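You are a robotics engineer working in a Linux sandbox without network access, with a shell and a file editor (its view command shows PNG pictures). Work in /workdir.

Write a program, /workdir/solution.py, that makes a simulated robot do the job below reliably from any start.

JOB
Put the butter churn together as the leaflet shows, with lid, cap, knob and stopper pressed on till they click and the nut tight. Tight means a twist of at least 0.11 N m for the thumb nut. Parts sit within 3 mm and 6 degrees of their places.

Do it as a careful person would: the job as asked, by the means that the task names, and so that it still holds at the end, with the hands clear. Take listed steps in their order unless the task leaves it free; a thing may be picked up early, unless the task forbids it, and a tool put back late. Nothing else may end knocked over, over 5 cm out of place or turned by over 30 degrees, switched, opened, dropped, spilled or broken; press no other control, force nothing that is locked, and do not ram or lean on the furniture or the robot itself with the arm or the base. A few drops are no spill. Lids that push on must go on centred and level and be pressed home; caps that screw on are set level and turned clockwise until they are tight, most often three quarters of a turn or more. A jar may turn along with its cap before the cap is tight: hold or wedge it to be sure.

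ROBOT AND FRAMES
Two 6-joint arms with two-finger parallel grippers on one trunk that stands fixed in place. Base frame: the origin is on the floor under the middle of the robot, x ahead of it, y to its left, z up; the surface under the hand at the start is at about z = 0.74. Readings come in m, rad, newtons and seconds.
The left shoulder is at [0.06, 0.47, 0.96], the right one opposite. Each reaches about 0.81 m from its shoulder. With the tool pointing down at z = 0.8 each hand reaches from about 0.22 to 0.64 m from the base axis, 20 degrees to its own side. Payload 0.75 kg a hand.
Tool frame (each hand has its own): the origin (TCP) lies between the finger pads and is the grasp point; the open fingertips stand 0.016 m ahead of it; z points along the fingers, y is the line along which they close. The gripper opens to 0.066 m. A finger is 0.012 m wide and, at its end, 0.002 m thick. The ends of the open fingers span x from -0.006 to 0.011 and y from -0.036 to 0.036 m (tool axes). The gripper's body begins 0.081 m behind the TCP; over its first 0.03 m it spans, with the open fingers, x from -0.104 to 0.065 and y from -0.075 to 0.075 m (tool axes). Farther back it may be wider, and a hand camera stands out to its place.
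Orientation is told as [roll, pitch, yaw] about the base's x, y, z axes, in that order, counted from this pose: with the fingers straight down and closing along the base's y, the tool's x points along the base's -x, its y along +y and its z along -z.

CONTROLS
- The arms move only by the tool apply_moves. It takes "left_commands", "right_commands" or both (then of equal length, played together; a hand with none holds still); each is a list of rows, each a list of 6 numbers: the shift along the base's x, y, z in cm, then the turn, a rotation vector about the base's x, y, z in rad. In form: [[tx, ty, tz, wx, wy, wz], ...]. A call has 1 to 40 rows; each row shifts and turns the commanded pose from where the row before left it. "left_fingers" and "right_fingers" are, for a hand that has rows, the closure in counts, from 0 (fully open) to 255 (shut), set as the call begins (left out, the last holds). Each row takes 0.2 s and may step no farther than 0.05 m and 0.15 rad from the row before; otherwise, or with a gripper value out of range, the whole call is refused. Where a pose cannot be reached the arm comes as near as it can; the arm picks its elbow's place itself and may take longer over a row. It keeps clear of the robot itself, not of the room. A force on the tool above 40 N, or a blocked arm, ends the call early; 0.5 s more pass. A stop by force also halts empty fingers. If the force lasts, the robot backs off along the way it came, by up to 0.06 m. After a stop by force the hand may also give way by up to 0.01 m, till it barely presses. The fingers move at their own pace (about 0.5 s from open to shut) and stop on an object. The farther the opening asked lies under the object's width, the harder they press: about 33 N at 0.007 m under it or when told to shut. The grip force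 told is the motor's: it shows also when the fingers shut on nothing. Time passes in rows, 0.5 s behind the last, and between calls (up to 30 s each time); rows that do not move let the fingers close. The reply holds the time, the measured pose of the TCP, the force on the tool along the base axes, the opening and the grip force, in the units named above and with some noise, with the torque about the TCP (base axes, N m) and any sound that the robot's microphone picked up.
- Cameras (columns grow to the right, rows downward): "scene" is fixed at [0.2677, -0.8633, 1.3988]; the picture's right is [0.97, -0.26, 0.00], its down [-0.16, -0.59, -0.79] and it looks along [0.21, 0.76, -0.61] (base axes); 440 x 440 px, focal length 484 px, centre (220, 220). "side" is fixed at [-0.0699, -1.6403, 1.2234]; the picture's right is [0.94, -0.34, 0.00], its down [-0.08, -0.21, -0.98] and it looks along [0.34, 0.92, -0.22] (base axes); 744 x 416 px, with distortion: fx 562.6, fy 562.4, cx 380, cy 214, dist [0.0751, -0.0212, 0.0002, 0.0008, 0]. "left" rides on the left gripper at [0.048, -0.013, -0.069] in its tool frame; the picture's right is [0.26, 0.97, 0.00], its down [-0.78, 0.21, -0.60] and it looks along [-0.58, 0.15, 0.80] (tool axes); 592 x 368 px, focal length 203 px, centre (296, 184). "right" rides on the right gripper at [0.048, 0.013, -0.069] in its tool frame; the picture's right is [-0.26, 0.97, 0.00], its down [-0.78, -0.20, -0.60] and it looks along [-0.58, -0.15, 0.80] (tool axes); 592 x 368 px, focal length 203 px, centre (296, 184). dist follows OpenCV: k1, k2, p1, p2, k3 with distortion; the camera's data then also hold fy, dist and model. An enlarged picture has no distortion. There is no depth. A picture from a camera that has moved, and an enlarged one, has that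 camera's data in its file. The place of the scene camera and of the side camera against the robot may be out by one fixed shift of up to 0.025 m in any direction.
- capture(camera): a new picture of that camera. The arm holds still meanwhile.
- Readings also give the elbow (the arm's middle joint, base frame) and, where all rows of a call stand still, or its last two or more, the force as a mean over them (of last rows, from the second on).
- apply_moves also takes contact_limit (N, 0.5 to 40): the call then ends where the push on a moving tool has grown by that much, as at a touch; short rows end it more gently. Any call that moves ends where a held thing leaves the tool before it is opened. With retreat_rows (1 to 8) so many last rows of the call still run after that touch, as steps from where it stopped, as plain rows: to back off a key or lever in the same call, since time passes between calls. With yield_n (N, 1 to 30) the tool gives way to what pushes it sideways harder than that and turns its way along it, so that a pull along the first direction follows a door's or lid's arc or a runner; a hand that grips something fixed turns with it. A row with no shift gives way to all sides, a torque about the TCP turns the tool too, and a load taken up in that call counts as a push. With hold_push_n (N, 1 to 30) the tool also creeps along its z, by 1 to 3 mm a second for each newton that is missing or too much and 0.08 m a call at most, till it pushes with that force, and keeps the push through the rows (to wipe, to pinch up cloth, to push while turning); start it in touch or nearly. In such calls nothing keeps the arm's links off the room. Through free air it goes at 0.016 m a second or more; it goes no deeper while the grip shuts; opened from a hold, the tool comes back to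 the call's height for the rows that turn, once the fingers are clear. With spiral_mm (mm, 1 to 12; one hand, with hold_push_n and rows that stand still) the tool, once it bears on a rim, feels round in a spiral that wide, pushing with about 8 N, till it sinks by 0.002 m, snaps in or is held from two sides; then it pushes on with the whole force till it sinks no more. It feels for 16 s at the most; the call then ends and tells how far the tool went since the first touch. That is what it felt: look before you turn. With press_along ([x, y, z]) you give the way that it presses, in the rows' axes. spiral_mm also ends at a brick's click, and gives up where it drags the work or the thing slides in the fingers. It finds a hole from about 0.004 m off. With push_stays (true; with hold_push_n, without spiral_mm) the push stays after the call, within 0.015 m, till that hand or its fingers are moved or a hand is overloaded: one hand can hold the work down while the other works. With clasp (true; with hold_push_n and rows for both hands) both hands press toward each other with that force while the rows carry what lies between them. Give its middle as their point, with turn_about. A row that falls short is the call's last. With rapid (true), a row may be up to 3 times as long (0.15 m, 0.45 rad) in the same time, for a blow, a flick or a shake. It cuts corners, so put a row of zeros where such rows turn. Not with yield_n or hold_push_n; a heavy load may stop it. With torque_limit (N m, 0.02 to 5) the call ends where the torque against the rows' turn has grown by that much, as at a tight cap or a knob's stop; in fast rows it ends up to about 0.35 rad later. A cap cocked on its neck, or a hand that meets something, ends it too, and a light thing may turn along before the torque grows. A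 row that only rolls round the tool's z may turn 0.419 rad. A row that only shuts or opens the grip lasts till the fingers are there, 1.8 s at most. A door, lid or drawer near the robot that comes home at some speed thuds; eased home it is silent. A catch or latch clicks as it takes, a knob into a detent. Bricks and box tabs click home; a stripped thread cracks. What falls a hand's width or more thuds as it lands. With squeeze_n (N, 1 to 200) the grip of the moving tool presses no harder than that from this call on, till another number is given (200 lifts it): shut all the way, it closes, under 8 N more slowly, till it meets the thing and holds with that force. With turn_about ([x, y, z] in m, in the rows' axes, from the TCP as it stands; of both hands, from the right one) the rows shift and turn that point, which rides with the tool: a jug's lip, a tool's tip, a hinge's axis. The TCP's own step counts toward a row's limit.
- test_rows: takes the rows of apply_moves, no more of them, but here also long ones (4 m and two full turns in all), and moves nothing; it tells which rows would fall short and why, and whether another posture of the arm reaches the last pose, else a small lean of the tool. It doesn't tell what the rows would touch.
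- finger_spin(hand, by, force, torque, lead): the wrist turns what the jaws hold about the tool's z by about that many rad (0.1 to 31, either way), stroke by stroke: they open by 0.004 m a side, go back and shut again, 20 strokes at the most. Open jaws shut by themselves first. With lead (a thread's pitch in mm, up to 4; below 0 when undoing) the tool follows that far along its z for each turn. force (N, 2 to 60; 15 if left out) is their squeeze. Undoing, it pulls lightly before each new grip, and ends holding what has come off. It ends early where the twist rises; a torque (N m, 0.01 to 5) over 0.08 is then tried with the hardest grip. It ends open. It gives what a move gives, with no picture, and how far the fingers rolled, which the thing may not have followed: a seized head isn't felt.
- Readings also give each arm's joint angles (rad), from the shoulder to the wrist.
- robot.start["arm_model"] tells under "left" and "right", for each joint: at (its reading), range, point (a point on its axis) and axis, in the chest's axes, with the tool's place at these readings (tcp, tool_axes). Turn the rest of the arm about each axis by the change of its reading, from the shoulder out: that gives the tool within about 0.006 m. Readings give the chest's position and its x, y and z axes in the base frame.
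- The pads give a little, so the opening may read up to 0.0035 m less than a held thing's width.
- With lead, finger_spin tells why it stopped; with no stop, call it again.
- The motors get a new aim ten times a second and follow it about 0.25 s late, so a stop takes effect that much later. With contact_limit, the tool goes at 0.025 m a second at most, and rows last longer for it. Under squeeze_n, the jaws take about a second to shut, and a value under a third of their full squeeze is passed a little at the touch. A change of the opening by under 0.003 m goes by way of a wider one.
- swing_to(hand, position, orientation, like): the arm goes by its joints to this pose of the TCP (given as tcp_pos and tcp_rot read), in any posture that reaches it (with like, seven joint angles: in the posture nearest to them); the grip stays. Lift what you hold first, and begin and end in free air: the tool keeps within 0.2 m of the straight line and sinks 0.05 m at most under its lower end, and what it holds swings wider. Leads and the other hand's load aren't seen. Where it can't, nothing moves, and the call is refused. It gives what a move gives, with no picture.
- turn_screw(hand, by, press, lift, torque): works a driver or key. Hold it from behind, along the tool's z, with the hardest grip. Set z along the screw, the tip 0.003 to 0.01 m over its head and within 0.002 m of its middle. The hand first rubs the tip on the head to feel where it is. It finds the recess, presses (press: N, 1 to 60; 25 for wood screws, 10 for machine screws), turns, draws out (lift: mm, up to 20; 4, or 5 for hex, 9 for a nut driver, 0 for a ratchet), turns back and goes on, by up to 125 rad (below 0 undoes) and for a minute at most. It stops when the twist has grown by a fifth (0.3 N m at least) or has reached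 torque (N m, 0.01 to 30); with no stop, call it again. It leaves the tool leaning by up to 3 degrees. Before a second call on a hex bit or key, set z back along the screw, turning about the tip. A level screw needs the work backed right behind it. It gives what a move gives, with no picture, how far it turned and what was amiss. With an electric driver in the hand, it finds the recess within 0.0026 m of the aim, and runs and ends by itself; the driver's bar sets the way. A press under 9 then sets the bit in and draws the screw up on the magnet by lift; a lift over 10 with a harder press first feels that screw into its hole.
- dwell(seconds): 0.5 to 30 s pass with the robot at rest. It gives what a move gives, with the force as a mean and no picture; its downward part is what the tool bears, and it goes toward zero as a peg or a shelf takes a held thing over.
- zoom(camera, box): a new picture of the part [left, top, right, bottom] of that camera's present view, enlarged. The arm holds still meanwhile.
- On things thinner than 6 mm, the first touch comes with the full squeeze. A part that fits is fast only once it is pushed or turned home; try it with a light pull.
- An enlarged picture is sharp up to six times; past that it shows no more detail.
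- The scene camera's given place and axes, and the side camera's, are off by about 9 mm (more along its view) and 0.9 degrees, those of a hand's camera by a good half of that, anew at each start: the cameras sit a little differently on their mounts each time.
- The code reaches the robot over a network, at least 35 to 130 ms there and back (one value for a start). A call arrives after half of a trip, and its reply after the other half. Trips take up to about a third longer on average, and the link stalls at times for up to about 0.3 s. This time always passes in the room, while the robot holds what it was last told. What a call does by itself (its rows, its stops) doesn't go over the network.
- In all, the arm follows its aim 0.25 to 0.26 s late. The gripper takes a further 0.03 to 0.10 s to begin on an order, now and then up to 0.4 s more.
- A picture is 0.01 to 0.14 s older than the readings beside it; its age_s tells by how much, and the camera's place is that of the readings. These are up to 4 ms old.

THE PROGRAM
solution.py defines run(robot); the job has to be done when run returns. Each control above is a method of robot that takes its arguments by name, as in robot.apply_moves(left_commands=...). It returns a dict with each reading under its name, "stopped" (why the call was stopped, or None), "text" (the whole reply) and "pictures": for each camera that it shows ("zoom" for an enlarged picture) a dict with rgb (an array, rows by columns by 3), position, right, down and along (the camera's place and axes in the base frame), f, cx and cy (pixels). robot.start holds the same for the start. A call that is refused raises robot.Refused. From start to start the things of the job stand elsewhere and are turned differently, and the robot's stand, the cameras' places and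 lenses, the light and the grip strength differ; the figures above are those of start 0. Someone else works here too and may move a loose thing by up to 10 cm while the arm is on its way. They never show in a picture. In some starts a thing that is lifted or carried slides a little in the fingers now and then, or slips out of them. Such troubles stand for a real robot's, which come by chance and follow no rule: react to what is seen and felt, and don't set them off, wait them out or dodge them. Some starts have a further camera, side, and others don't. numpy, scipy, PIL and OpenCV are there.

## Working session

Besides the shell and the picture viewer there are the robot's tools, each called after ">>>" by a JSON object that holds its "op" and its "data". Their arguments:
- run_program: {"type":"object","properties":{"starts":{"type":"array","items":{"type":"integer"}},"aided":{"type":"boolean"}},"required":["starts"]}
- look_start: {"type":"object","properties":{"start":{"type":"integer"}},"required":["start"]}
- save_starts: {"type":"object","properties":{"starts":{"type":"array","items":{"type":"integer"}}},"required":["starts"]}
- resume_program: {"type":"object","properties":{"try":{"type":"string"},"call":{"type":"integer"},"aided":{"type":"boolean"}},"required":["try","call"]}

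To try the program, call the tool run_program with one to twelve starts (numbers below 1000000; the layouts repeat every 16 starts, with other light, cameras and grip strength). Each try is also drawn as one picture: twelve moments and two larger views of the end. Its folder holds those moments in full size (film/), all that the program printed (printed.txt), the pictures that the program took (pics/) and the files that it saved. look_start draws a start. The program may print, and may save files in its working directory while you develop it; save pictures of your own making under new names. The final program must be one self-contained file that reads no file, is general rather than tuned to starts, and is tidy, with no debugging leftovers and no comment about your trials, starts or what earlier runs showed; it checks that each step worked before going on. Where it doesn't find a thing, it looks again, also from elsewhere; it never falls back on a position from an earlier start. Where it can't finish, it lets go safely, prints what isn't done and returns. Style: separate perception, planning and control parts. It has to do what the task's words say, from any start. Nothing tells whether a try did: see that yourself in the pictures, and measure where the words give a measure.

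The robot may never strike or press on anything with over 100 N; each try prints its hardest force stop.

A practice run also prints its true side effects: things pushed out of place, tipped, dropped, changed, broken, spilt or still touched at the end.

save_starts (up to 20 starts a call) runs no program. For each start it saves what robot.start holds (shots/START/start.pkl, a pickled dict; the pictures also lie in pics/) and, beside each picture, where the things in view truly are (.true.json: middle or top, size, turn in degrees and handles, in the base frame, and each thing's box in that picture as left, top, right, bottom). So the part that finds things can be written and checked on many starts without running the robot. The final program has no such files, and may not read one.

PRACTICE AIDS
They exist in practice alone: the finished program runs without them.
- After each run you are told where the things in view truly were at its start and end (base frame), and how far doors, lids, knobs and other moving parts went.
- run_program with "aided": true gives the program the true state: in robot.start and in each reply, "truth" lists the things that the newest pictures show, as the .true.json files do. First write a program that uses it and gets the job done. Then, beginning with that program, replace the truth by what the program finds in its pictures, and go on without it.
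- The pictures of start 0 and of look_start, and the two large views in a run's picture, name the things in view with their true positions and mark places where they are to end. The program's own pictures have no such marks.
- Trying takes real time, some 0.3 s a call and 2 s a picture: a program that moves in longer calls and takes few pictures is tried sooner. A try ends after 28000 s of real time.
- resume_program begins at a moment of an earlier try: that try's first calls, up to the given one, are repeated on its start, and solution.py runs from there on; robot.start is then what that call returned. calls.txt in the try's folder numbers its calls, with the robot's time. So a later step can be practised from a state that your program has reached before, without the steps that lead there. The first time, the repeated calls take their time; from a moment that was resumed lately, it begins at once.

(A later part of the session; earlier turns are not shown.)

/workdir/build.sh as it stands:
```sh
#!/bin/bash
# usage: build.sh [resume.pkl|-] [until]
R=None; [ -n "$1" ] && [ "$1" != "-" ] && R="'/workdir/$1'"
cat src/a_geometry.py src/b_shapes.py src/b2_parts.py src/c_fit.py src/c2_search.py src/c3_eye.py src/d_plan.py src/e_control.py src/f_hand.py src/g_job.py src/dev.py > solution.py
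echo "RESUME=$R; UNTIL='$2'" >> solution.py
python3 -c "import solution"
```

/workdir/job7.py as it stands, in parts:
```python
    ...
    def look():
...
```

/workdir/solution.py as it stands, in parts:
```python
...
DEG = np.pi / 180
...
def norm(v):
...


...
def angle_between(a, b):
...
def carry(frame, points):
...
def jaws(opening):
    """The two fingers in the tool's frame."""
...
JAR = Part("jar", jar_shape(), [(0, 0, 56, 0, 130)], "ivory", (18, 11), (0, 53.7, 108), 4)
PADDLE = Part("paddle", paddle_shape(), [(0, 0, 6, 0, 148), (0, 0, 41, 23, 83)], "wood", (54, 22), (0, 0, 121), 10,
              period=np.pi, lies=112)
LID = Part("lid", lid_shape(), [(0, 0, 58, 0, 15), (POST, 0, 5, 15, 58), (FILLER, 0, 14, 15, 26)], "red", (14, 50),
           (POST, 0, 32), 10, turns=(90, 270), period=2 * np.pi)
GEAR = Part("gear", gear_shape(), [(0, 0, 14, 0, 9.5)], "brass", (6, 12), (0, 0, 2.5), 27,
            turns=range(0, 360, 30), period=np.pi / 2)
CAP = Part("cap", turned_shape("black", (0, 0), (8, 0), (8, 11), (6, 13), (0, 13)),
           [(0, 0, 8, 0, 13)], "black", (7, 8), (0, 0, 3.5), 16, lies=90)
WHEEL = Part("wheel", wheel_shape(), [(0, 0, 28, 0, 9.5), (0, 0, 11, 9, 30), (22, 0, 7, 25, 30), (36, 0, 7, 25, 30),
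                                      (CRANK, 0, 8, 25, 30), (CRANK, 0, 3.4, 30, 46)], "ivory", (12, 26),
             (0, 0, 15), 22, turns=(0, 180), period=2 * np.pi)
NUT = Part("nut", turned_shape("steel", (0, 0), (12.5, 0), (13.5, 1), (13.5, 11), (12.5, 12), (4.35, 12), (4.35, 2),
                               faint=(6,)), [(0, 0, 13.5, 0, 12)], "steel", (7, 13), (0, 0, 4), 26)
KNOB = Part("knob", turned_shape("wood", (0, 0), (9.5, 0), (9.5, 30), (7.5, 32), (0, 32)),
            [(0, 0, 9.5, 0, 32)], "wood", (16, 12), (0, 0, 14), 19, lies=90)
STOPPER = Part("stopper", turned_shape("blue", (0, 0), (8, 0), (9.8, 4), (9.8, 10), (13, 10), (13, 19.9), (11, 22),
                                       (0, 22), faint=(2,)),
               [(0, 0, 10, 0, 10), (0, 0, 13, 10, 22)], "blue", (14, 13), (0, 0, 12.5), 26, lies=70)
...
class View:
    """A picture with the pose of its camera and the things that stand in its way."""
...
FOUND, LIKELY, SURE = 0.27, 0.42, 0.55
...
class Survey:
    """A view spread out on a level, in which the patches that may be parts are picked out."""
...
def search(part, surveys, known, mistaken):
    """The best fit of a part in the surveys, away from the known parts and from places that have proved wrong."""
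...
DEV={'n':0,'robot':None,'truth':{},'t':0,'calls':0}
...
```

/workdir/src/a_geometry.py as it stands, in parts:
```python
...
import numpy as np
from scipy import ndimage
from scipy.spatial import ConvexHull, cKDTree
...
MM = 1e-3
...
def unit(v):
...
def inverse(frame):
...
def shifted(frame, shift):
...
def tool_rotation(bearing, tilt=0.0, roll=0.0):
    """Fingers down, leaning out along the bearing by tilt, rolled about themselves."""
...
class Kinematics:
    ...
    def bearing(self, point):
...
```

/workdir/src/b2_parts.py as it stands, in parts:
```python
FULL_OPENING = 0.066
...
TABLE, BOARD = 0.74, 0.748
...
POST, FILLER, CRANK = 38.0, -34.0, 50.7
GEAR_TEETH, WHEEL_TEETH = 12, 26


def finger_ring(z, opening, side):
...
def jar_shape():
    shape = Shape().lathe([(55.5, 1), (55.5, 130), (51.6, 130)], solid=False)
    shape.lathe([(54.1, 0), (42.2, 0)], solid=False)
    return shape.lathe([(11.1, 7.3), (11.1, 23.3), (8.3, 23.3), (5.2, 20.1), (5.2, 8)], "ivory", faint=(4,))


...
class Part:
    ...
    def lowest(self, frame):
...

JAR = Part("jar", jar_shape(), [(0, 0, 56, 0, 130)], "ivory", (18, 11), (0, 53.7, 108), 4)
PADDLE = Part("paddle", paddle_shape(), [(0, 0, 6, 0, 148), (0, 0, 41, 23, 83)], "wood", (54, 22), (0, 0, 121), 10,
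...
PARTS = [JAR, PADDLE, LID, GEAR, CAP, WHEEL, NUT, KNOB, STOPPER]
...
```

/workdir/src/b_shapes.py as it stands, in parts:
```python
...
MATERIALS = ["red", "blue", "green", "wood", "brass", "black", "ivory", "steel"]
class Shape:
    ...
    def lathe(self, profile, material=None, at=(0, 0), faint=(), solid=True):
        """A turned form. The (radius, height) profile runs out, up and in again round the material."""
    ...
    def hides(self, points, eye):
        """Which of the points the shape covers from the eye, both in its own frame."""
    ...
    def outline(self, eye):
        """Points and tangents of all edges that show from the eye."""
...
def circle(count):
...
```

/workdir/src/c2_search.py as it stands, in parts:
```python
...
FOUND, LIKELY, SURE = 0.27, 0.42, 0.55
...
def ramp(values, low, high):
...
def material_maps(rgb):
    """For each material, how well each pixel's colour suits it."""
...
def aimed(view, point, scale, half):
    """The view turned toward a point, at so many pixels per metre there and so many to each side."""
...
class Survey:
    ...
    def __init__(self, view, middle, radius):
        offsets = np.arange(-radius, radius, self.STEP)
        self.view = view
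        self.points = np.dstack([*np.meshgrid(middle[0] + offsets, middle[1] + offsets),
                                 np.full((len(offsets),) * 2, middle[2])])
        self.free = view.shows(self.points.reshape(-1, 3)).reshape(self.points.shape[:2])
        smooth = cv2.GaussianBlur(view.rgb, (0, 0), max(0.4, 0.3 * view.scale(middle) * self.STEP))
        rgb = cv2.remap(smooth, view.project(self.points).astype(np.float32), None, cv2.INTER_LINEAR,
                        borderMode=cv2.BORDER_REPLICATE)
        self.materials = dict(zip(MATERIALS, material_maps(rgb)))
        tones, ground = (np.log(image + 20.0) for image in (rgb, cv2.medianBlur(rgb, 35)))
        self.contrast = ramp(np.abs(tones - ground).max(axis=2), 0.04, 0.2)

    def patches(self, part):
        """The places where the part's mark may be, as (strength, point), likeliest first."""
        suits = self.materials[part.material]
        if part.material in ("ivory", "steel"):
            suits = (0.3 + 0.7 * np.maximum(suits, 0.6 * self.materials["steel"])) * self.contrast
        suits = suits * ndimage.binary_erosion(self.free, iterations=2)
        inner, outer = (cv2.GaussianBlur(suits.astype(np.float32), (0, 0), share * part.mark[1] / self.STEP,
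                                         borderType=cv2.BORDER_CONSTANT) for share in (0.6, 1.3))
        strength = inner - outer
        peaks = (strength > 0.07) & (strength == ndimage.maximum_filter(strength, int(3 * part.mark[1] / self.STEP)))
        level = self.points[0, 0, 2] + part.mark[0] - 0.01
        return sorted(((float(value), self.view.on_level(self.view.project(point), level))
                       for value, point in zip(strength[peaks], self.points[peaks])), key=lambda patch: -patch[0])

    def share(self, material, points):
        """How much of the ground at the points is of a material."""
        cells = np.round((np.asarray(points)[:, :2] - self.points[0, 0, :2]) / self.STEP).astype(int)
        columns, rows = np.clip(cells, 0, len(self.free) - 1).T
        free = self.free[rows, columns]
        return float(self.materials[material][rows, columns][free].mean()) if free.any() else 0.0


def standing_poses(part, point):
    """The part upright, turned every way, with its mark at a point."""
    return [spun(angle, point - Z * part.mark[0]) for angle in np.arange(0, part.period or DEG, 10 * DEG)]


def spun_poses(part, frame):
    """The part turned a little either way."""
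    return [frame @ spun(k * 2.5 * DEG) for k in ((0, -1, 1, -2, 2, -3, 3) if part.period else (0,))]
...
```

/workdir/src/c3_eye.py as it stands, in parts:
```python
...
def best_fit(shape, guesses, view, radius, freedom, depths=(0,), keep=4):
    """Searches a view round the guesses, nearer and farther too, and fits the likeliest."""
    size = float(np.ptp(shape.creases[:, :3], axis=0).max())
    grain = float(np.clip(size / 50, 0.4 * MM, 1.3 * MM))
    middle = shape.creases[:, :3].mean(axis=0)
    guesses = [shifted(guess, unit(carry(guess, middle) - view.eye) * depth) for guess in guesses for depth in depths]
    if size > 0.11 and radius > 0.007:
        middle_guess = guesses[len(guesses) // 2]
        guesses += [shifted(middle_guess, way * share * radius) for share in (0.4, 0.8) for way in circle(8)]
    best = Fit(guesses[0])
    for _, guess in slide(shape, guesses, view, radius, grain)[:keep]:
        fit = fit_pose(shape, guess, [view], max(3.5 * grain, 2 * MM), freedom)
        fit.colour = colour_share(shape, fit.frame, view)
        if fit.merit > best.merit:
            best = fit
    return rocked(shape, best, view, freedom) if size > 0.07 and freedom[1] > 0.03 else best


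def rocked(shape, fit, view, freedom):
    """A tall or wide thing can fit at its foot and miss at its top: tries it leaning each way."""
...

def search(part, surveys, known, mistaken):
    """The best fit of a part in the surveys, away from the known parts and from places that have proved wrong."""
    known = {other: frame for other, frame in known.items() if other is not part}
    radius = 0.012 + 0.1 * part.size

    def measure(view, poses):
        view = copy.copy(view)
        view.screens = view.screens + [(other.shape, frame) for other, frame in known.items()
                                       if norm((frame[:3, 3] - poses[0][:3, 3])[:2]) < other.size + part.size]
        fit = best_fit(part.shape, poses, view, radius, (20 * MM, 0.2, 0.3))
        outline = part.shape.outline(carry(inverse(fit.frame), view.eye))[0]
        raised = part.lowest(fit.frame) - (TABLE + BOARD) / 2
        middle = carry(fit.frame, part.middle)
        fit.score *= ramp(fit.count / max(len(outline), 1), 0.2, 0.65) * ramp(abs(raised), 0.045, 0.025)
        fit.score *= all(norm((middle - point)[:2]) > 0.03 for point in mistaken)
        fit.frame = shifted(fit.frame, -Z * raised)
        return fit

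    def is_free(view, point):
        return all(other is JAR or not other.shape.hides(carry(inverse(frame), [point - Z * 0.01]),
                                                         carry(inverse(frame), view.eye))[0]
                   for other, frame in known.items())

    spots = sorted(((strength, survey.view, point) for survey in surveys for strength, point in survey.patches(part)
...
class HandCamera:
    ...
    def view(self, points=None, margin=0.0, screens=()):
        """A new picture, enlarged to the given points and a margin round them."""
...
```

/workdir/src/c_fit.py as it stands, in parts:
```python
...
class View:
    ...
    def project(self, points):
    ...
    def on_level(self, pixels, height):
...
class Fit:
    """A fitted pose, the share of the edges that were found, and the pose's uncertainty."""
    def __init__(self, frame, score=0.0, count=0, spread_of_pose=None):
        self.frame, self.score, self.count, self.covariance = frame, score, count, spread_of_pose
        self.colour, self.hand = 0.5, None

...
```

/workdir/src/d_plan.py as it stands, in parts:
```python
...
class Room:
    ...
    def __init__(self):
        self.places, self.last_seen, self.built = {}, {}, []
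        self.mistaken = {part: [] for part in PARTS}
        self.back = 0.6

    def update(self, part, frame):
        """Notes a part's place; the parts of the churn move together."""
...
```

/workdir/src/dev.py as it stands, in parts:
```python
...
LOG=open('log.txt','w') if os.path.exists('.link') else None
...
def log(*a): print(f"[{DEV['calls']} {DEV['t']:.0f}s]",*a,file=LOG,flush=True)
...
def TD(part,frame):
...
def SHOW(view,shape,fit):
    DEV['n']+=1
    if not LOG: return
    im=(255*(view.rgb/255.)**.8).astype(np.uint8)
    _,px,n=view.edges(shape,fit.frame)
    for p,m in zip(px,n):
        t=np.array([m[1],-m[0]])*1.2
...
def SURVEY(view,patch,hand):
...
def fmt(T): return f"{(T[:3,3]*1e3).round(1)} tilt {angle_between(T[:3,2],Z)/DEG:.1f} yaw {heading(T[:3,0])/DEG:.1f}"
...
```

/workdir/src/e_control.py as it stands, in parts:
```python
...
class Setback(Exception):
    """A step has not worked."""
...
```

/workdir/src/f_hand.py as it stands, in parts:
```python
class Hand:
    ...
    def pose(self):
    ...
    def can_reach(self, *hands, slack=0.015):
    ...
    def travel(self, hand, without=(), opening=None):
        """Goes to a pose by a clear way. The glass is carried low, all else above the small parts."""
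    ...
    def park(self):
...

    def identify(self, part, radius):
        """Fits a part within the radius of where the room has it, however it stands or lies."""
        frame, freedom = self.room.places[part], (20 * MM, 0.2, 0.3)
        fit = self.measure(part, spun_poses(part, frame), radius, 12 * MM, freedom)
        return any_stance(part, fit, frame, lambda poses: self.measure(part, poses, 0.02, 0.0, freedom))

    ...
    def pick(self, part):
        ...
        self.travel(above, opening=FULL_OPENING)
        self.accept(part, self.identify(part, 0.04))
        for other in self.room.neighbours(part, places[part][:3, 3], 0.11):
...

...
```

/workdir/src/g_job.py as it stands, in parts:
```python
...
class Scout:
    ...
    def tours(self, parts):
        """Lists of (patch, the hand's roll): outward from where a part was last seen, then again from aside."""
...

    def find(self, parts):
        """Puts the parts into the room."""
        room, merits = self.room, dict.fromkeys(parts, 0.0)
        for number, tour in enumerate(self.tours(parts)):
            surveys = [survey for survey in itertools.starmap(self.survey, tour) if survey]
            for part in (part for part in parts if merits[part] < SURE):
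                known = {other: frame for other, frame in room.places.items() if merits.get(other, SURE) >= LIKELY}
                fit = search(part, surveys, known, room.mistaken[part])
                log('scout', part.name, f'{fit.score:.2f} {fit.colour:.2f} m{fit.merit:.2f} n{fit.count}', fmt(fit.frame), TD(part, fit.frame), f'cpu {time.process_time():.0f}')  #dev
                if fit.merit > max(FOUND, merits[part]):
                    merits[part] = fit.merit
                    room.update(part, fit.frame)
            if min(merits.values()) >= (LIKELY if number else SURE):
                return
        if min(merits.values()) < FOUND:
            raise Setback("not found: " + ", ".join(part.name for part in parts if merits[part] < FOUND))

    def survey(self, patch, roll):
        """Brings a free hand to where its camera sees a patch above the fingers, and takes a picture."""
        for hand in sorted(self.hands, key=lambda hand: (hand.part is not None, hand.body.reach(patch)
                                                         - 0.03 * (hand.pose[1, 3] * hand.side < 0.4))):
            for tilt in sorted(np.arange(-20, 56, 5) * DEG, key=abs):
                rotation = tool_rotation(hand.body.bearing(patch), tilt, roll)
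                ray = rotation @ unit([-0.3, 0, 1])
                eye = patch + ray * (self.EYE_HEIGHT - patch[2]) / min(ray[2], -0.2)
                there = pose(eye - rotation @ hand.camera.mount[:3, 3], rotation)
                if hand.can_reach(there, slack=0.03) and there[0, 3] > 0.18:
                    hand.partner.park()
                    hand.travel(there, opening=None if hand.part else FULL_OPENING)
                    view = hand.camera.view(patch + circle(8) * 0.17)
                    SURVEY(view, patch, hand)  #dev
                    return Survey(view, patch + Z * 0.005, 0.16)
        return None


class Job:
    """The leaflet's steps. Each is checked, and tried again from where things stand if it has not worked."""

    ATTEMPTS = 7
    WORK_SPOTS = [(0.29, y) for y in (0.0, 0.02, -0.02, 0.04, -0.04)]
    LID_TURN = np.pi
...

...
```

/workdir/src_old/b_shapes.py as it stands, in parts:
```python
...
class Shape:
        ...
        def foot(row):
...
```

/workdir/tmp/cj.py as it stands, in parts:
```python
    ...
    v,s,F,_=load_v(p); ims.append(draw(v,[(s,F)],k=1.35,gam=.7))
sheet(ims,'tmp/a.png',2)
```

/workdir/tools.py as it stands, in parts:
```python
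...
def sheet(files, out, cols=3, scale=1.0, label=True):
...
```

>>> {"op": "run_program", "data": {"starts": [8,9,10,11,12,13,14,15], "aided": true}}

```text
start 8: the program ran to its end; ended at 97 s after 62 calls; force stops 0; side effects: none; picture: runs/035_start8/film.png
truly, at the start (base frame, m): churn jar middle [0.429, 0.103, 0.805], turned -63.0 degrees; churn paddle middle [0.57, 0.241, 0.822], turned -3.0 degrees; small gear middle [0.557, -0.203, 0.753], turned 137.0 degrees; crank wheel middle [0.746, -0.21, 0.766], turned 42.0 degrees; churn lid middle [0.601, 0.376, 0.777], turned 110.0 degrees; shaft cap middle [0.532, -0.272, 0.754], turned -166.0 degrees; thumb nut middle [0.451, -0.297, 0.754], turned 45.0 degrees; crank knob middle [0.563, 0.079, 0.756], turned -148.0 degrees; filler stopper middle [0.59, -0.355, 0.759], turned 17.0 degrees; parts board middle [0.572, -0.237, 0.744], turned -90.0 degrees; parts board middle [0.566, 0.354, 0.753], turned -89.0 degrees
truly, at the end (base frame, m): churn jar middle [0.429, 0.103, 0.805], turned -63.0 degrees; churn paddle middle [0.57, 0.241, 0.822], turned -3.0 degrees; small gear middle [0.557, -0.203, 0.753], turned 137.0 degrees; crank wheel middle [0.746, -0.21, 0.766], turned 42.0 degrees; churn lid middle [0.601, 0.376, 0.777], turned 110.0 degrees; shaft cap middle [0.532, -0.272, 0.754], turned -166.0 degrees; thumb nut middle [0.451, -0.297, 0.754], turned 45.0 degrees; crank knob middle [0.563, 0.079, 0.756], turned -148.0 degrees; filler stopper middle [0.59, -0.355, 0.759], turned 17.0 degrees; checked cloth middle [0.387, -0.745, 0.754]
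not done: jar, paddle, lid, gear, cap, wheel, nut, knob, stopper

start 9: the program ran to its end; ended at 103 s after 62 calls; force stops 0; side effects: none; picture: runs/035_start9/film.png
truly, at the start (base frame, m): churn jar middle [0.491, 0.114, 0.805], turned -38.0 degrees; churn paddle middle [0.59, 0.279, 0.822], turned -155.0 degrees; small gear middle [0.679, 0.17, 0.745], turned 120.0 degrees; crank wheel middle [0.612, -0.336, 0.771], turned -129.0 degrees; churn lid middle [0.604, 0.442, 0.777], turned -37.0 degrees; shaft cap middle [0.399, -0.016, 0.746], turned -150.0 degrees; thumb nut middle [0.609, -0.211, 0.754], turned -110.0 degrees; crank knob middle [0.527, -0.217, 0.764], turned -120.0 degrees; filler stopper middle [0.41, -0.309, 0.759], turned -4.0 degrees; parts board middle [0.551, -0.234, 0.744], turned -92.0 degrees
truly, at the end (base frame, m): churn jar middle [0.491, 0.114, 0.805], turned -38.0 degrees; churn paddle middle [0.59, 0.279, 0.822], turned -155.0 degrees; small gear middle [0.679, 0.17, 0.745], turned 120.0 degrees; crank wheel middle [0.612, -0.336, 0.771], turned -129.0 degrees; churn lid middle [0.604, 0.442, 0.777], turned -37.0 degrees; shaft cap middle [0.399, -0.016, 0.746], turned -150.0 degrees; thumb nut middle [0.609, -0.211, 0.754], turned -110.0 degrees; crank knob middle [0.527, -0.217, 0.764], turned -120.0 degrees; filler stopper middle [0.41, -0.309, 0.759], turned -4.0 degrees; checked cloth middle [0.387, -0.745, 0.754]; parts board middle [0.539, 0.406, 0.753], turned -99.0 degrees
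not done: jar, paddle, lid, gear, cap, wheel, nut, knob, stopper

start 10: the program ran to its end; ended at 104 s after 62 calls; force stops 0; side effects: none; picture: runs/035_start10/film.png
truly, at the start (base frame, m): churn jar middle [0.5, 0.012, 0.805], turned -163.0 degrees; churn paddle middle [0.663, -0.073, 0.814], turned 122.0 degrees; small gear middle [0.611, -0.354, 0.753], turned -53.0 degrees; crank wheel middle [0.451, -0.476, 0.771], turned 164.0 degrees; churn lid middle [0.496, 0.22, 0.777], turned 105.0 degrees; shaft cap middle [0.732, -0.41, 0.754], turned -107.0 degrees; thumb nut middle [0.578, -0.217, 0.754], turned 12.0 degrees; crank knob middle [0.518, -0.222, 0.764], turned 87.0 degrees; filler stopper middle [0.552, -0.408, 0.759], turned 166.0 degrees; parts board middle [0.609, -0.363, 0.744], turned -94.0 degrees
truly, at the end (base frame, m): churn jar middle [0.5, 0.012, 0.805], turned -163.0 degrees; churn paddle middle [0.663, -0.073, 0.814], turned 122.0 degrees; small gear middle [0.611, -0.354, 0.753], turned -53.0 degrees; crank wheel middle [0.451, -0.476, 0.771], turned 164.0 degrees; churn lid middle [0.496, 0.22, 0.777], turned 105.0 degrees; shaft cap middle [0.732, -0.41, 0.754], turned -107.0 degrees; thumb nut middle [0.578, -0.217, 0.754], turned 12.0 degrees; crank knob middle [0.518, -0.222, 0.764], turned 87.0 degrees; filler stopper middle [0.552, -0.408, 0.759], turned 166.0 degrees; parts board middle [0.609, -0.363, 0.744], turned -94.0 degrees
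not done: jar, paddle, lid, gear, cap, wheel, nut, knob, stopper

start 11: the program ran to its end; ended at 100 s after 62 calls; force stops 0; side effects: none; picture: runs/035_start11/film.png
truly, at the start (base frame, m): churn jar middle [0.397, -0.079, 0.805], turned -15.0 degrees; churn paddle middle [0.447, 0.072, 0.814], turned -37.0 degrees; small gear middle [0.639, -0.443, 0.753], turned -93.0 degrees; crank wheel middle [0.539, -0.476, 0.771], turned 8.0 degrees; churn lid middle [0.415, 0.362, 0.777], turned 139.0 degrees; shaft cap middle [0.567, -0.303, 0.754], turned -68.0 degrees; thumb nut middle [0.426, -0.357, 0.754], turned 32.0 degrees; crank knob middle [0.561, 0.085, 0.756], turned 167.0 degrees; filler stopper middle [0.733, -0.383, 0.752], turned -144.0 degrees; parts board middle [0.572, -0.337, 0.744], turned -90.0 degrees; parts board middle [0.537, 0.3, 0.753], turned -91.0 degrees
truly, at the end (base frame, m): churn jar middle [0.397, -0.079, 0.805], turned -15.0 degrees; churn paddle middle [0.447, 0.072, 0.814], turned -37.0 degrees; small gear middle [0.639, -0.443, 0.753], turned -93.0 degrees; crank wheel middle [0.539, -0.476, 0.771], turned 8.0 degrees; churn lid middle [0.415, 0.362, 0.777], turned 139.0 degrees; shaft cap middle [0.567, -0.303, 0.754], turned -68.0 degrees; thumb nut middle [0.426, -0.357, 0.754], turned 32.0 degrees; crank knob middle [0.561, 0.085, 0.756], turned 167.0 degrees; filler stopper middle [0.733, -0.383, 0.752], turned -144.0 degrees; parts board middle [0.572, -0.337, 0.744], turned -90.0 degrees
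not done: jar, paddle, lid, gear, cap, wheel, nut, knob, stopper

start 12: the program ran to its end; ended at 102 s after 62 calls; force stops 0; side effects: none; picture: runs/035_start12/film.png
truly, at the start (base frame, m): churn jar middle [0.504, 0.036, 0.805], turned -143.0 degrees; churn paddle middle [0.586, 0.393, 0.822], turned 170.0 degrees; small gear middle [0.463, -0.389, 0.753], turned -38.0 degrees; crank wheel middle [0.567, -0.54, 0.765], turned -55.0 degrees; churn lid middle [0.442, 0.372, 0.777], turned 112.0 degrees; shaft cap middle [0.635, -0.129, 0.746], turned 125.0 degrees; thumb nut middle [0.682, -0.42, 0.754], turned -143.0 degrees; crank knob middle [0.447, -0.099, 0.756], turned 84.0 degrees; filler stopper middle [0.601, -0.329, 0.759], turned -166.0 degrees; parts board middle [0.543, 0.299, 0.753], turned -96.0 degrees; parts board middle [0.553, -0.361, 0.744], turned -86.0 degrees
truly, at the end (base frame, m): churn jar middle [0.504, 0.036, 0.805], turned -143.0 degrees; churn paddle middle [0.586, 0.393, 0.822], turned 170.0 degrees; small gear middle [0.463, -0.389, 0.753], turned -38.0 degrees; crank wheel middle [0.567, -0.54, 0.765], turned -55.0 degrees; churn lid middle [0.442, 0.372, 0.777], turned 112.0 degrees; shaft cap middle [0.635, -0.129, 0.746], turned 125.0 degrees; thumb nut middle [0.682, -0.42, 0.754], turned -143.0 degrees; crank knob middle [0.447, -0.099, 0.756], turned 84.0 degrees; filler stopper middle [0.601, -0.329, 0.759], turned -166.0 degrees; parts board middle [0.553, -0.361, 0.744], turned -86.0 degrees
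not done: jar, paddle, lid, gear, cap, wheel, nut, knob, stopper

start 13: the program ran to its end; ended at 100 s after 62 calls; force stops 0; side effects: none; picture: runs/035_start13/film.png
truly, at the start (base frame, m): churn jar middle [0.517, 0.015, 0.805], turned -95.0 degrees; churn paddle middle [0.618, 0.369, 0.822], turned 123.0 degrees; small gear middle [0.439, -0.256, 0.753], turned 36.0 degrees; crank wheel middle [0.452, -0.473, 0.771], turned -33.0 degrees; churn lid middle [0.475, 0.239, 0.777], turned 83.0 degrees; shaft cap middle [0.529, -0.081, 0.746], turned -43.0 degrees; thumb nut middle [0.58, -0.419, 0.754], turned -176.0 degrees; crank knob middle [0.423, -0.119, 0.756], turned 2.0 degrees; filler stopper middle [0.687, -0.209, 0.759], turned 23.0 degrees; parts board middle [0.555, 0.296, 0.753], turned -86.0 degrees
truly, at the end (base frame, m): churn jar middle [0.517, 0.015, 0.805], turned -95.0 degrees; churn paddle middle [0.618, 0.369, 0.822], turned 123.0 degrees; small gear middle [0.439, -0.256, 0.753], turned 36.0 degrees; crank wheel middle [0.452, -0.473, 0.771], turned -33.0 degrees; churn lid middle [0.475, 0.239, 0.777], turned 83.0 degrees; shaft cap middle [0.529, -0.081, 0.746], turned -43.0 degrees; thumb nut middle [0.58, -0.419, 0.754], turned -176.0 degrees; crank knob middle [0.423, -0.119, 0.756], turned 2.0 degrees; filler stopper middle [0.687, -0.209, 0.759], turned 23.0 degrees; parts board middle [0.572, -0.337, 0.744], turned -90.0 degrees
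not done: jar, paddle, lid, gear, cap, wheel, nut, knob, stopper

start 14: the program ran to its end; ended at 99 s after 62 calls; force stops 0; side effects: none; picture: runs/035_start14/film.png
truly, at the start (base frame, m): churn jar middle [0.587, 0.033, 0.805], turned -116.0 degrees; churn paddle middle [0.436, 0.137, 0.814], turned 115.0 degrees; small gear middle [0.466, -0.046, 0.745], turned -100.0 degrees; crank wheel middle [0.508, -0.397, 0.769], turned 3.0 degrees; churn lid middle [0.414, 0.425, 0.777], turned -89.0 degrees; shaft cap middle [0.639, -0.147, 0.754], turned 75.0 degrees; thumb nut middle [0.513, -0.152, 0.754], turned 10.0 degrees; crank knob middle [0.595, -0.105, 0.764], turned 34.0 degrees; filler stopper middle [0.621, -0.314, 0.759], turned -110.0 degrees; parts board middle [0.572, -0.237, 0.744], turned -90.0 degrees; parts board middle [0.545, 0.395, 0.753], turned -87.0 degrees
truly, at the end (base frame, m): churn jar middle [0.587, 0.033, 0.805], turned -116.0 degrees; churn paddle middle [0.436, 0.137, 0.814], turned 115.0 degrees; small gear middle [0.466, -0.046, 0.745], turned -100.0 degrees; crank wheel middle [0.508, -0.397, 0.769], turned 3.0 degrees; churn lid middle [0.414, 0.425, 0.777], turned -89.0 degrees; shaft cap middle [0.639, -0.147, 0.754], turned 75.0 degrees; thumb nut middle [0.513, -0.152, 0.754], turned 10.0 degrees; crank knob middle [0.595, -0.105, 0.764], turned 34.0 degrees; filler stopper middle [0.621, -0.314, 0.759], turned -110.0 degrees; checked cloth middle [0.387, -0.745, 0.754]; parts board middle [0.545, 0.395, 0.753], turned -87.0 degrees
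not done: jar, paddle, lid, gear, cap, wheel, nut, knob, stopper

start 15: the program ran to its end; ended at 98 s after 62 calls; force stops 0; side effects: none; picture: runs/035_start15/film.png
truly, at the start (base frame, m): churn jar middle [0.622, 0.053, 0.805], turned -4.0 degrees; churn paddle middle [0.486, 0.102, 0.814], turned -89.0 degrees; small gear middle [0.415, -0.082, 0.751], turned -159.0 degrees; crank wheel middle [0.589, -0.339, 0.771], turned 152.0 degrees; churn lid middle [0.541, 0.465, 0.777], turned -119.0 degrees; shaft cap middle [0.471, -0.218, 0.754], turned -38.0 degrees; thumb nut middle [0.498, -0.375, 0.754], turned 17.0 degrees; crank knob middle [0.599, -0.165, 0.764], turned 171.0 degrees; filler stopper middle [0.416, -0.38, 0.759], turned 54.0 degrees; parts board middle [0.554, -0.24, 0.744], turned -94.0 degrees
truly, at the end (base frame, m): churn jar middle [0.622, 0.053, 0.805], turned -4.0 degrees; churn paddle middle [0.486, 0.102, 0.814], turned -89.0 degrees; small gear middle [0.415, -0.082, 0.751], turned -159.0 degrees; crank wheel middle [0.589, -0.339, 0.771], turned 152.0 degrees; churn lid middle [0.541, 0.465, 0.777], turned -119.0 degrees; shaft cap middle [0.471, -0.218, 0.754], turned -38.0 degrees; thumb nut middle [0.498, -0.375, 0.754], turned 17.0 degrees; crank knob middle [0.599, -0.165, 0.764], turned 171.0 degrees; filler stopper middle [0.416, -0.38, 0.759], turned 54.0 degrees; checked cloth middle [0.387, -0.745, 0.754]; parts board middle [0.531, 0.419, 0.753], turned -71.0 degrees
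not done: jar, paddle, lid, gear, cap, wheel, nut, knob, stopper
```

```bash
cd /workdir; cat > tmp/sv.py <<'E'
import sys,glob,pickle,time
sys.path.insert(0,'/workdir')
from solution import *
import solution as S
def load(run):
    out=[]
    for f in sorted(glob.glob(run+'/s*.pkl')):
        d=pickle.load(open(f,'rb'))
        v=View({'rgb':d['rgb'],'f':d['f'],'cx':d['centre'][0]+.5,'cy':d['centre'][1]+.5},d['camera'],[(jaws(d['width']),d['hand'])])
        out.append(Survey(v,d['patch']+Z*.005,.16)); DEV['truth']=d['truth']
    return out
if __name__=='__main__':
  for run in sys.argv[1:]:
    t=time.process_time(); sv=load(run)[:15]; known={}; line=run.split('/')[-1]
    for part in (LID, JAR, PADDLE, WHEEL, STOPPER, GEAR, KNOB, CAP, NUT):
        t0=time.process_time(); fit=search(part,sv,known,[])
        if fit.merit>LIKELY: known[part]=fit.frame
        tr=DEV['truth'][part.name]; e=norm((carry(fit.frame,part.middle+(X*.0153 if part is WHEEL else 0))-tr['centre'])[:2])*1e3
        line+=f" | {part.name[:4]} {fit.merit:.2f} e{e:.0f}"+(f" T{tr['tilt']}/{angle_between(fit.frame[:3,2],Z)/DEG:.0f}" if tr['tilt'] or angle_between(fit.frame[:3,2],Z)>8*DEG else '')+(f' {time.process_time()-t0:.0f}s' if time.process_time()-t0>2 else '')+(' XXX' if e>30 else '')
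    print(line,f'{time.process_time()-t:.0f}s',flush=True)
E
export OMP_NUM_THREADS=1; (python3 tmp/sv.py runs/034_start? > tmp/o1.txt 2>&1 &  python3 tmp/sv.py runs/035_start* > tmp/o2.txt 2>&1; wait); cat tmp/o1.txt tmp/o2.txt
```

```text
034_start0 | lid 0.65 e8 | jar 0.21 e408 XXX | padd 0.70 e11 | whee 0.61 e17 | stop 0.93 e16 | gear 0.48 e16 | knob 0.75 e17 | cap 0.75 e21 | nut 0.75 e13 4s
034_start1 | lid 0.68 e18 | jar 0.58 e10 | padd 0.73 e12 | whee 0.53 e4 5s | stop 0.85 e6 | gear 0.40 e5 | knob 0.75 e7 | cap 0.82 e7 | nut 0.67 e4 T23/7 7s
034_start2 | lid 0.56 e7 | jar 0.26 e412 T0/12 XXX | padd 0.63 e6 | whee 0.65 e9 | stop 0.88 e12 | gear 0.51 e13 | knob 0.77 e11 | cap 0.77 e18 | nut 0.73 e9 T0/10 4s
034_start3 | lid 0.64 e6 | jar 0.89 e5 | padd 0.63 e6 | whee 0.38 e12 T12/13 5s | stop 0.85 e14 | gear 0.46 e13 | knob 0.81 e6 | cap 0.70 e12 | nut 0.70 e11 8s
034_start4 | lid 0.58 e15 | jar 0.18 e404 XXX | padd 0.62 e12 | whee 0.42 e26 5s | stop 0.83 e30 XXX | gear 0.46 e16 | knob 0.74 e21 | cap 0.64 e22 | nut 0.81 e23 9s
034_start5 | lid 0.57 e18 | jar 0.40 e5 2s | padd 0.57 e22 | whee 0.38 e2 5s | stop 0.85 e4 | gear 0.54 e4 | knob 0.80 e13 | cap 0.84 e4 | nut 0.72 e4 8s
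034_start6 | lid 0.68 e13 | jar 0.23 e228 XXX | padd 0.61 e12 6s | whee 0.61 e6 | stop 0.83 e8 | gear 0.46 e20 | knob 0.72 e10 | cap 0.77 e8 | nut 0.70 e7 9s
034_start7 | lid 0.66 e18 | jar 0.37 e22 2s | padd 0.52 e16 5s | whee 0.45 e5 4s | stop 0.58 e8 T64/72 | gear 0.48 e4 | knob 0.63 e12 | cap 0.71 e21 | nut 0.68 e12 13s
035_start10 | lid 0.71 e6 | jar 0.22 e383 2s XXX | padd 0.67 e6 | whee 0.60 e10 | stop 0.90 e15 | gear 0.65 e17 | knob 0.70 e4 | cap 0.79 e15 | nut 0.76 e12 4s
035_start11 | lid 0.74 e17 | jar 0.23 e379 T0/13 2s XXX | padd 0.80 e17 | whee 0.66 e20 | stop 0.74 e14 T64/65 | gear 0.62 e11 | knob 0.81 e17 | cap 0.87 e19 | nut 0.78 e14 4s
035_start12 | lid 0.67 e4 | jar 0.18 e302 XXX | padd 0.68 e9 | whee 0.64 e20 T12/15 4s | stop 0.91 e22 | gear 0.53 e25 | knob 0.84 e13 | cap 0.78 e15 | nut 0.72 e29 8s
035_start13 | lid 0.74 e12 | jar 0.66 e10 | padd 0.67 e8 | whee 0.57 e14 | stop 0.78 e11 | gear 0.36 e11 | knob 0.57 e5 T0/107 | cap 0.87 e13 | nut 0.76 e14 2s
035_start14 | lid 0.66 e3 | jar 0.23 e309 2s XXX | padd 0.69 e5 | whee 0.56 e4 T14/15 | stop 0.88 e9 | gear 0.53 e2 | knob 0.56 e3 | cap 0.75 e3 | nut 0.71 e1 4s
035_start15 | lid 0.60 e3 | jar 0.23 e306 XXX | padd 0.57 e3 | whee 0.44 e12 5s | stop 0.84 e17 | gear 0.17 e5 T31/27 | knob 0.60 e11 | cap 0.74 e17 | nut 0.63 e9 8s
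035_start8 | lid 0.49 e14 4s | jar 0.62 e13 | padd 0.48 e12 7s | whee 0.57 e5 T13/12 | stop 0.74 e5 | gear 0.37 e5 | knob 0.57 e14 | cap 0.66 e8 | nut 0.75 e7 14s
035_start9 | lid 0.62 e13 | jar 0.22 e396 XXX | padd 0.64 e9 | whee 0.53 e7 5s | stop 0.77 e7 | gear 0.62 e12 | knob 0.62 e12 | cap 0.71 e17 | nut 0.72 e9 8s
```

```bash
cd /workdir; cat > tmp/sv2.py <<'E'
import sys
sys.path.insert(0,'/workdir'); sys.path.insert(0,'/workdir/tmp')
from sv import *
import tools
ims=[]
for run in sorted(glob.glob('runs/03[45]_start*')):
    sv=load(run)[:15]; c=np.array(DEV['truth']['jar']['centre']); c[2]=.76
    spots=sorted(((st,k,p) for k,s in enumerate(sv) for st,p in s.patches(JAR)),key=lambda x:-x[0])
    print(run[-7:],len(spots),[(i,round(st,2)) for i,(st,k,p) in enumerate(spots) if norm((p-c)[:2])<.03], round(spots[0][0],2))
    s=min(sv,key=lambda s:norm((s.points.mean(axis=(0,1))-c)[:2]))
    ims.append(aimed(s.view,c,1300,110).rgb)
tools.sheet(ims,'tmp/a.png',6,1.0)
E
python3 tmp/sv2.py
```

```text
_start0 162 [(29, 0.28), (48, 0.25), (63, 0.23)] 0.38
_start1 180 [(5, 0.34), (8, 0.33), (15, 0.31), (98, 0.2)] 0.42
_start2 192 [(19, 0.32), (88, 0.22), (101, 0.21), (110, 0.2), (117, 0.19), (119, 0.19), (121, 0.19)] 0.42
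_start3 194 [(8, 0.32)] 0.38
_start4 185 [(13, 0.26), (16, 0.25), (128, 0.16), (134, 0.15)] 0.38
_start5 174 [(19, 0.26), (154, 0.12)] 0.33
_start6 205 [(23, 0.31), (35, 0.29)] 0.42
_start7 182 [(9, 0.29), (15, 0.27), (20, 0.25), (42, 0.22), (62, 0.2)] 0.34
start10 158 [(21, 0.27), (28, 0.26), (70, 0.19), (75, 0.18), (76, 0.18), (79, 0.18)] 0.42
start11 166 [(16, 0.27)] 0.34
start12 188 [(21, 0.31), (30, 0.29)] 0.38
start13 174 [(2, 0.34), (6, 0.33), (92, 0.2), (101, 0.2), (107, 0.19)] 0.39
start14 196 [(20, 0.29), (33, 0.26), (84, 0.2), (141, 0.15)] 0.4
start15 191 [(21, 0.28), (30, 0.26), (65, 0.21)] 0.38
_start8 188 [(11, 0.33), (103, 0.18), (164, 0.1)] 0.45
_start9 201 [(21, 0.26), (24, 0.26), (33, 0.24), (43, 0.23), (60, 0.21), (75, 0.2), (81, 0.19)] 0.39
```

View /workdir/tmp/a.png

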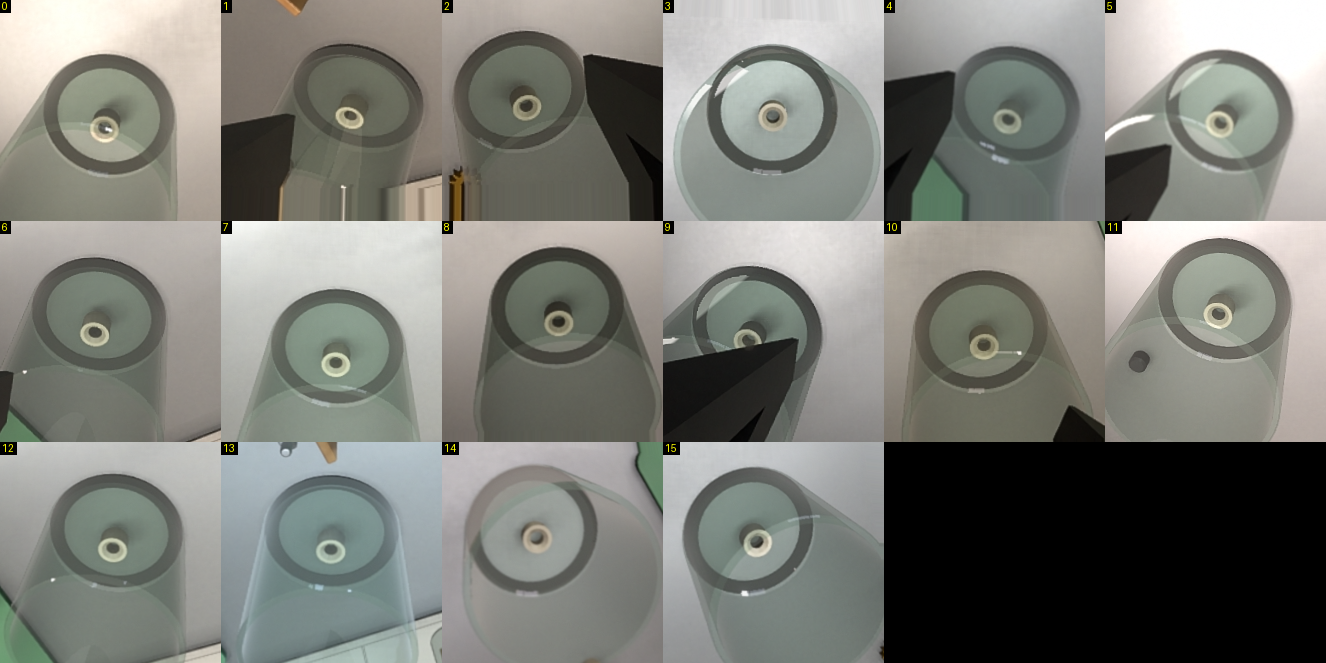

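```bash
cd /workdir; python3 - <<'E'
s=open('src/c2_search.py').read()
a=s.index('        self.materials = dict(zip'); b=s.index('    def share(')
new='''        self.materials = dict(zip(MATERIALS, material_maps(rgb)))
        self.tones, ground = (np.log(image + np.float32(20)) for image in (rgb, cv2.medianBlur(rgb, 35)))
        self.contrast = ramp(np.abs(self.tones - ground).max(axis=2), 0.04, 0.2)
        self.inside = ndimage.binary_erosion(self.free, iterations=2)

    def blobs(self, material, radius):
        """How much more of a material there is at each place than round it."""
        suits = self.materials[material]
        if material in ("ivory", "steel"):
            suits = (0.3 * (1 - self.materials["green"]) + 0.7 * np.maximum(suits, 0.6 * self.materials["steel"])) * self.contrast
        inner, outer = (cv2.GaussianBlur((suits * self.inside).astype(np.float32), (0, 0), share * radius / self.STEP,
                                         borderType=cv2.BORDER_CONSTANT) for share in (0.6, 1.3))
        return inner - outer

    def rings(self, radii):
        """How well edges follow circles of these radii round each place."""
        across, down = (cv2.Sobel(self.tones.mean(axis=2), cv2.CV_32F, *order) / 4 for order in ((1, 0), (0, 1)))
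        edges = (across + 1j * down) ** 2
        edges *= self.inside / (np.abs(edges) + 0.05 ** 2)
        reach = int(max(radii) / self.STEP) + 4
        offsets = np.add.outer(1j * np.arange(-reach, reach + 1), np.arange(-reach, reach + 1))
        kernel = sum(np.exp(-0.5 * (np.abs(offsets) - radius / self.STEP) ** 2) for radius in radii)
        return signal.fftconvolve(edges, kernel / kernel.sum() * np.exp(-2j * np.angle(offsets)), "same").real

    def patches(self, part):
        """The places where the part's mark may be, as (strength, point). The glass shows by the rings of its foot."""
        strength = self.rings(JAR_RINGS * MM) if part is JAR else self.blobs(part.material, part.mark[1])
        peaks = (strength > 0.07) & (strength == ndimage.maximum_filter(strength, int(3 * part.mark[1] / self.STEP)))
        level = self.points[0, 0, 2] + part.mark[0] - 0.01
        return [(float(value), self.view.on_level(self.view.project(point), level))
                for value, point in zip(strength[peaks], self.points[peaks])]

'''
s=s[:a]+new+s[b:]
open('src/c2_search.py','w').write(s)
s=open('src/b2_parts.py').read()
s=s.replace("shape.lathe([(54.1, 0), (42.2, 0)], solid=False)","shape.lathe([(radius, 0) for radius in JAR_RINGS], solid=False)")
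s=s.replace("GEAR_TEETH, WHEEL_TEETH = 12, 26\n","GEAR_TEETH, WHEEL_TEETH = 12, 26\nJAR_RINGS = np.array([54.1, 42.2])\n")
s=s.replace('"ivory", (18, 11), (0, 53.7, 108), 4)','"ivory", (0, 25), (0, 53.7, 108), 4)')
open('src/b2_parts.py','w').write(s)
s=open('src/a_geometry.py').read()
s=s.replace("from scipy import ndimage","from scipy import ndimage, signal")
open('src/a_geometry.py','w').write(s)
E
./build.sh; python3 tmp/sv2.py; export OMP_NUM_THREADS=1; (python3 tmp/sv.py runs/034_start? > tmp/o1.txt 2>&1 &  python3 tmp/sv.py runs/035_start* > tmp/o2.txt 2>&1; wait); cat tmp/o1.txt tmp/o2.txt | cut -d'|' -f1,3,5,10
```

```text
_start0 85 [(0, 0.75), (1, 0.38)] 0.75
_start1 95 [(0, 0.54), (1, 0.4), (3, 0.3), (4, 0.29)] 0.54
_start2 92 [(0, 0.47), (1, 0.39), (2, 0.36), (3, 0.3)] 0.47
_start3 115 [(0, 0.6), (3, 0.24)] 0.6
_start4 87 [(0, 0.53), (2, 0.3), (3, 0.28)] 0.53
_start5 86 [(0, 0.64), (4, 0.23)] 0.64
_start6 95 [(0, 0.69), (1, 0.46)] 0.69
_start7 96 [(1, 0.42), (2, 0.3), (3, 0.29)] 0.73
start10 81 [(0, 0.53), (1, 0.46)] 0.53
start11 82 [(0, 0.53), (29, 0.12)] 0.53
start12 99 [(0, 0.7), (1, 0.7)] 0.7
start13 99 [(0, 0.49), (1, 0.49)] 0.49
start14 100 [(0, 0.55), (1, 0.38)] 0.55
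start15 99 [(0, 0.54), (1, 0.3), (91, 0.07)] 0.54
_start8 102 [(0, 0.49), (1, 0.38)] 0.49
_start9 104 [(0, 0.47), (1, 0.45), (2, 0.37), (3, 0.35)] 0.47
034_start0 | jar 0.70 e15 | whee 0.61 e17 | nut 0.74 e19 2s
034_start1 | jar 0.67 e14 | whee 0.53 e4 4s | nut 0.67 e4 T23/7 6s
034_start2 | jar 0.65 e17 | whee 0.65 e9 | nut 0.74 e14 2s
034_start3 | jar 0.89 e5 | whee 0.38 e12 T12/13 5s | nut 0.71 e11 6s
034_start4 | jar 0.34 e14 | whee 0.42 e26 5s | nut 0.81 e23 8s
034_start5 | jar 0.54 e11 | whee 0.38 e2 4s | nut 0.72 e4 7s
034_start6 | jar 0.57 e6 | whee 0.61 e6 | nut 0.70 e7 7s
034_start7 | jar 0.38 e22 2s | whee 0.45 e5 5s | nut 0.68 e12 14s
035_start10 | jar 0.64 e6 | whee 0.60 e10 | nut 0.76 e12 2s
035_start11 | jar 0.36 e18 2s | whee 0.66 e20 | nut 0.78 e14 4s
035_start12 | jar 0.73 e10 | whee 0.63 e20 T12/16 4s | nut 0.72 e29 6s
035_start13 | jar 0.66 e10 | whee 0.57 e14 | nut 0.75 e14 2s
035_start14 | jar 0.41 e4 | whee 0.56 e4 T14/15 | nut 0.71 e1 4s
035_start15 | jar 0.33 e1 | whee 0.45 e12 4s | nut 0.64 e9 7s
035_start8 | jar 0.62 e13 | whee 0.57 e5 T13/12 | nut 0.75 e7 11s
035_start9 | jar 0.77 e12 | whee 0.53 e7 5s | nut 0.72 e9 7s
```

```bash
cd /workdir; python3 - <<'E'
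s=open('src/g_job.py').read()
a=s.index('    def find(self, parts):'); b=s.index('class Job:')
new='''    def find(self, parts):
        """Puts the parts into the room."""
        merits = dict.fromkeys(parts, 0.0)
        for tour in self.tours(parts):
            surveys = [survey for survey in itertools.starmap(self.survey, tour) if survey]
            for part in (part for part in parts if merits[part] < LIKELY):
                fit = self.pick_out(part, surveys, {other: frame for other, frame in self.room.places.items()
                                                    if merits.get(other, SURE) >= LIKELY})
                if fit.merit > max(FOUND, merits[part]):
                    merits[part] = fit.merit
                    self.room.update(part, fit.frame)
            if min(merits.values()) >= LIKELY:
                return
        if min(merits.values()) < FOUND:
            raise Setback("not found: " + ", ".join(part.name for part in parts if merits[part] < FOUND))

    def pick_out(self, part, surveys, known):
        """The best fit of a part in the surveys; a doubtful one gets a closer look."""
        best, mistaken = Fit(pose()), []
        while best.merit < LIKELY and len(mistaken) < min(3, len(surveys)):
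            fit = search(part, surveys, known, mistaken)
            log('scout', part.name, f'{fit.score:.2f} {fit.colour:.2f} m{fit.merit:.2f} n{fit.count}', fmt(fit.frame), TD(part, fit.frame), f'cpu {time.process_time():.0f}')  #dev
            mistaken.append(carry(fit.frame, part.middle))
            hand = 0.1 < fit.merit < SURE and self.look_at(mistaken[-1], 0.0)
            if hand:
                fit = on_table(part, hand.identify(part, fit.frame, 0.035))
                log('closer', part.name, f'{fit.score:.2f} {fit.colour:.2f} m{fit.merit:.2f} n{fit.count}', fmt(fit.frame), TD(part, fit.frame), f'v{DEV["n"]}')  #dev
            best = max(best, fit, key=lambda fit: fit.merit)
        return best

    def look_at(self, point, roll):
        """Brings a free hand to where its camera sees a point above the fingers; gives that hand."""
        for hand in sorted(self.hands, key=lambda hand: (hand.part is not None, hand.body.reach(point)
                                                         - 0.03 * (hand.pose[1, 3] * hand.side < 0.4))):
            for tilt in sorted(np.arange(-20, 56, 5) * DEG, key=abs):
                rotation = tool_rotation(hand.body.bearing(point), tilt, roll)
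                ray = rotation @ unit([-0.3, 0, 1])
                eye = point + ray * (self.EYE_HEIGHT - point[2]) / min(ray[2], -0.2)
                there = pose(eye - rotation @ hand.camera.mount[:3, 3], rotation)
                if hand.can_reach(there, slack=0.03) and there[0, 3] > 0.18:
                    hand.partner.park()
                    hand.travel(there, opening=None if hand.part else FULL_OPENING)
                    return hand
        return None

    def survey(self, patch, roll):
        hand = self.look_at(patch, roll)
        view = hand and hand.camera.view(patch + circle(8) * 0.17)
        SURVEY(view, patch, hand)  #dev
        return view and Survey(view, patch + Z * 0.005, 0.16)


'''
s=s[:a]+new+s[b:]
open('src/g_job.py','w').write(s)

s=open('src/c3_eye.py').read()
a=s.index('        fit = best_fit(part.shape, poses, view, radius, (20 * MM, 0.2, 0.3))'); b=s.index('    def is_free(')
s=s[:a]+'''        return on_table(part, best_fit(part.shape, poses, view, radius, (20 * MM, 0.2, 0.3)))

'''+s[b:]
s=s.replace('''        return all(other is JAR or not other.shape.hides(carry(inverse(frame), [point - Z * 0.01]),
                                                         carry(inverse(frame), view.eye))[0]
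                   for other, frame in known.items())
''','''        hidden = (other.shape.hides(carry(inverse(frame), [point - Z * 0.01]), carry(inverse(frame), view.eye))[0]
                  for other, frame in known.items() if other is not JAR)
        return not any(hidden) and all(norm((point - wrong)[:2]) > 0.03 for wrong in mistaken)
''')
s=s.replace('''def search(part, surveys''','''def on_table(part, fit):
    """Sets a fitted part on the table, and discounts a fit that is far off it or mostly hidden."""
    raised = part.lowest(fit.frame) - (TABLE + BOARD) / 2
    fit.score *= ramp(fit.shown, 0.2, 0.65) * ramp(abs(raised), 0.045, 0.025)
    fit.frame = shifted(fit.frame, -Z * raised)
    return fit


def search(part, surveys''')
s=s.replace('''    return rocked(shape, best, view, freedom) if size > 0.07 and freedom[1] > 0.03 else best
''','''    if size > 0.07 and freedom[1] > 0.03:
        best = rocked(shape, best, view, freedom)
    best.shown = best.count / max(len(shape.outline(carry(inverse(best.frame), view.eye))[0]), 1)
    return best
''')
open('src/c3_eye.py','w').write(s)
s=open('src/c_fit.py').read()
s=s.replace("self.colour, self.hand = 0.5, None","self.colour, self.shown, self.hand = 0.5, 1.0, None")
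open('src/c_fit.py','w').write(s)

s=open('src/f_hand.py').read()
s=s.replace('''    def identify(self, part, radius):
        """Fits a part within the radius of where the room has it, however it stands or lies."""
        frame, freedom = self.room.places[part], (20 * MM, 0.2, 0.3)
''','''    def identify(self, part, frame, radius):
        """Fits a part within the radius of a frame, however it stands or lies."""
        freedom = (20 * MM, 0.2, 0.3)
''')
s=s.replace("self.identify(part, 0.04)","self.identify(part, places[part], 0.04)")
open('src/f_hand.py','w').write(s)
s=open('src/d_plan.py').read()
s=s.replace("        self.mistaken = {part: [] for part in PARTS}\n","")
open('src/d_plan.py','w').write(s)
s=open('src/dev.py').read()
s=s.replace("    if not LOG: return\n    cv2.imwrite(f\"s{","    if not LOG or not view: return\n    cv2.imwrite(f\"s{")
open('src/dev.py','w').write(s)
E
./build.sh
```

```text
(no output)
```

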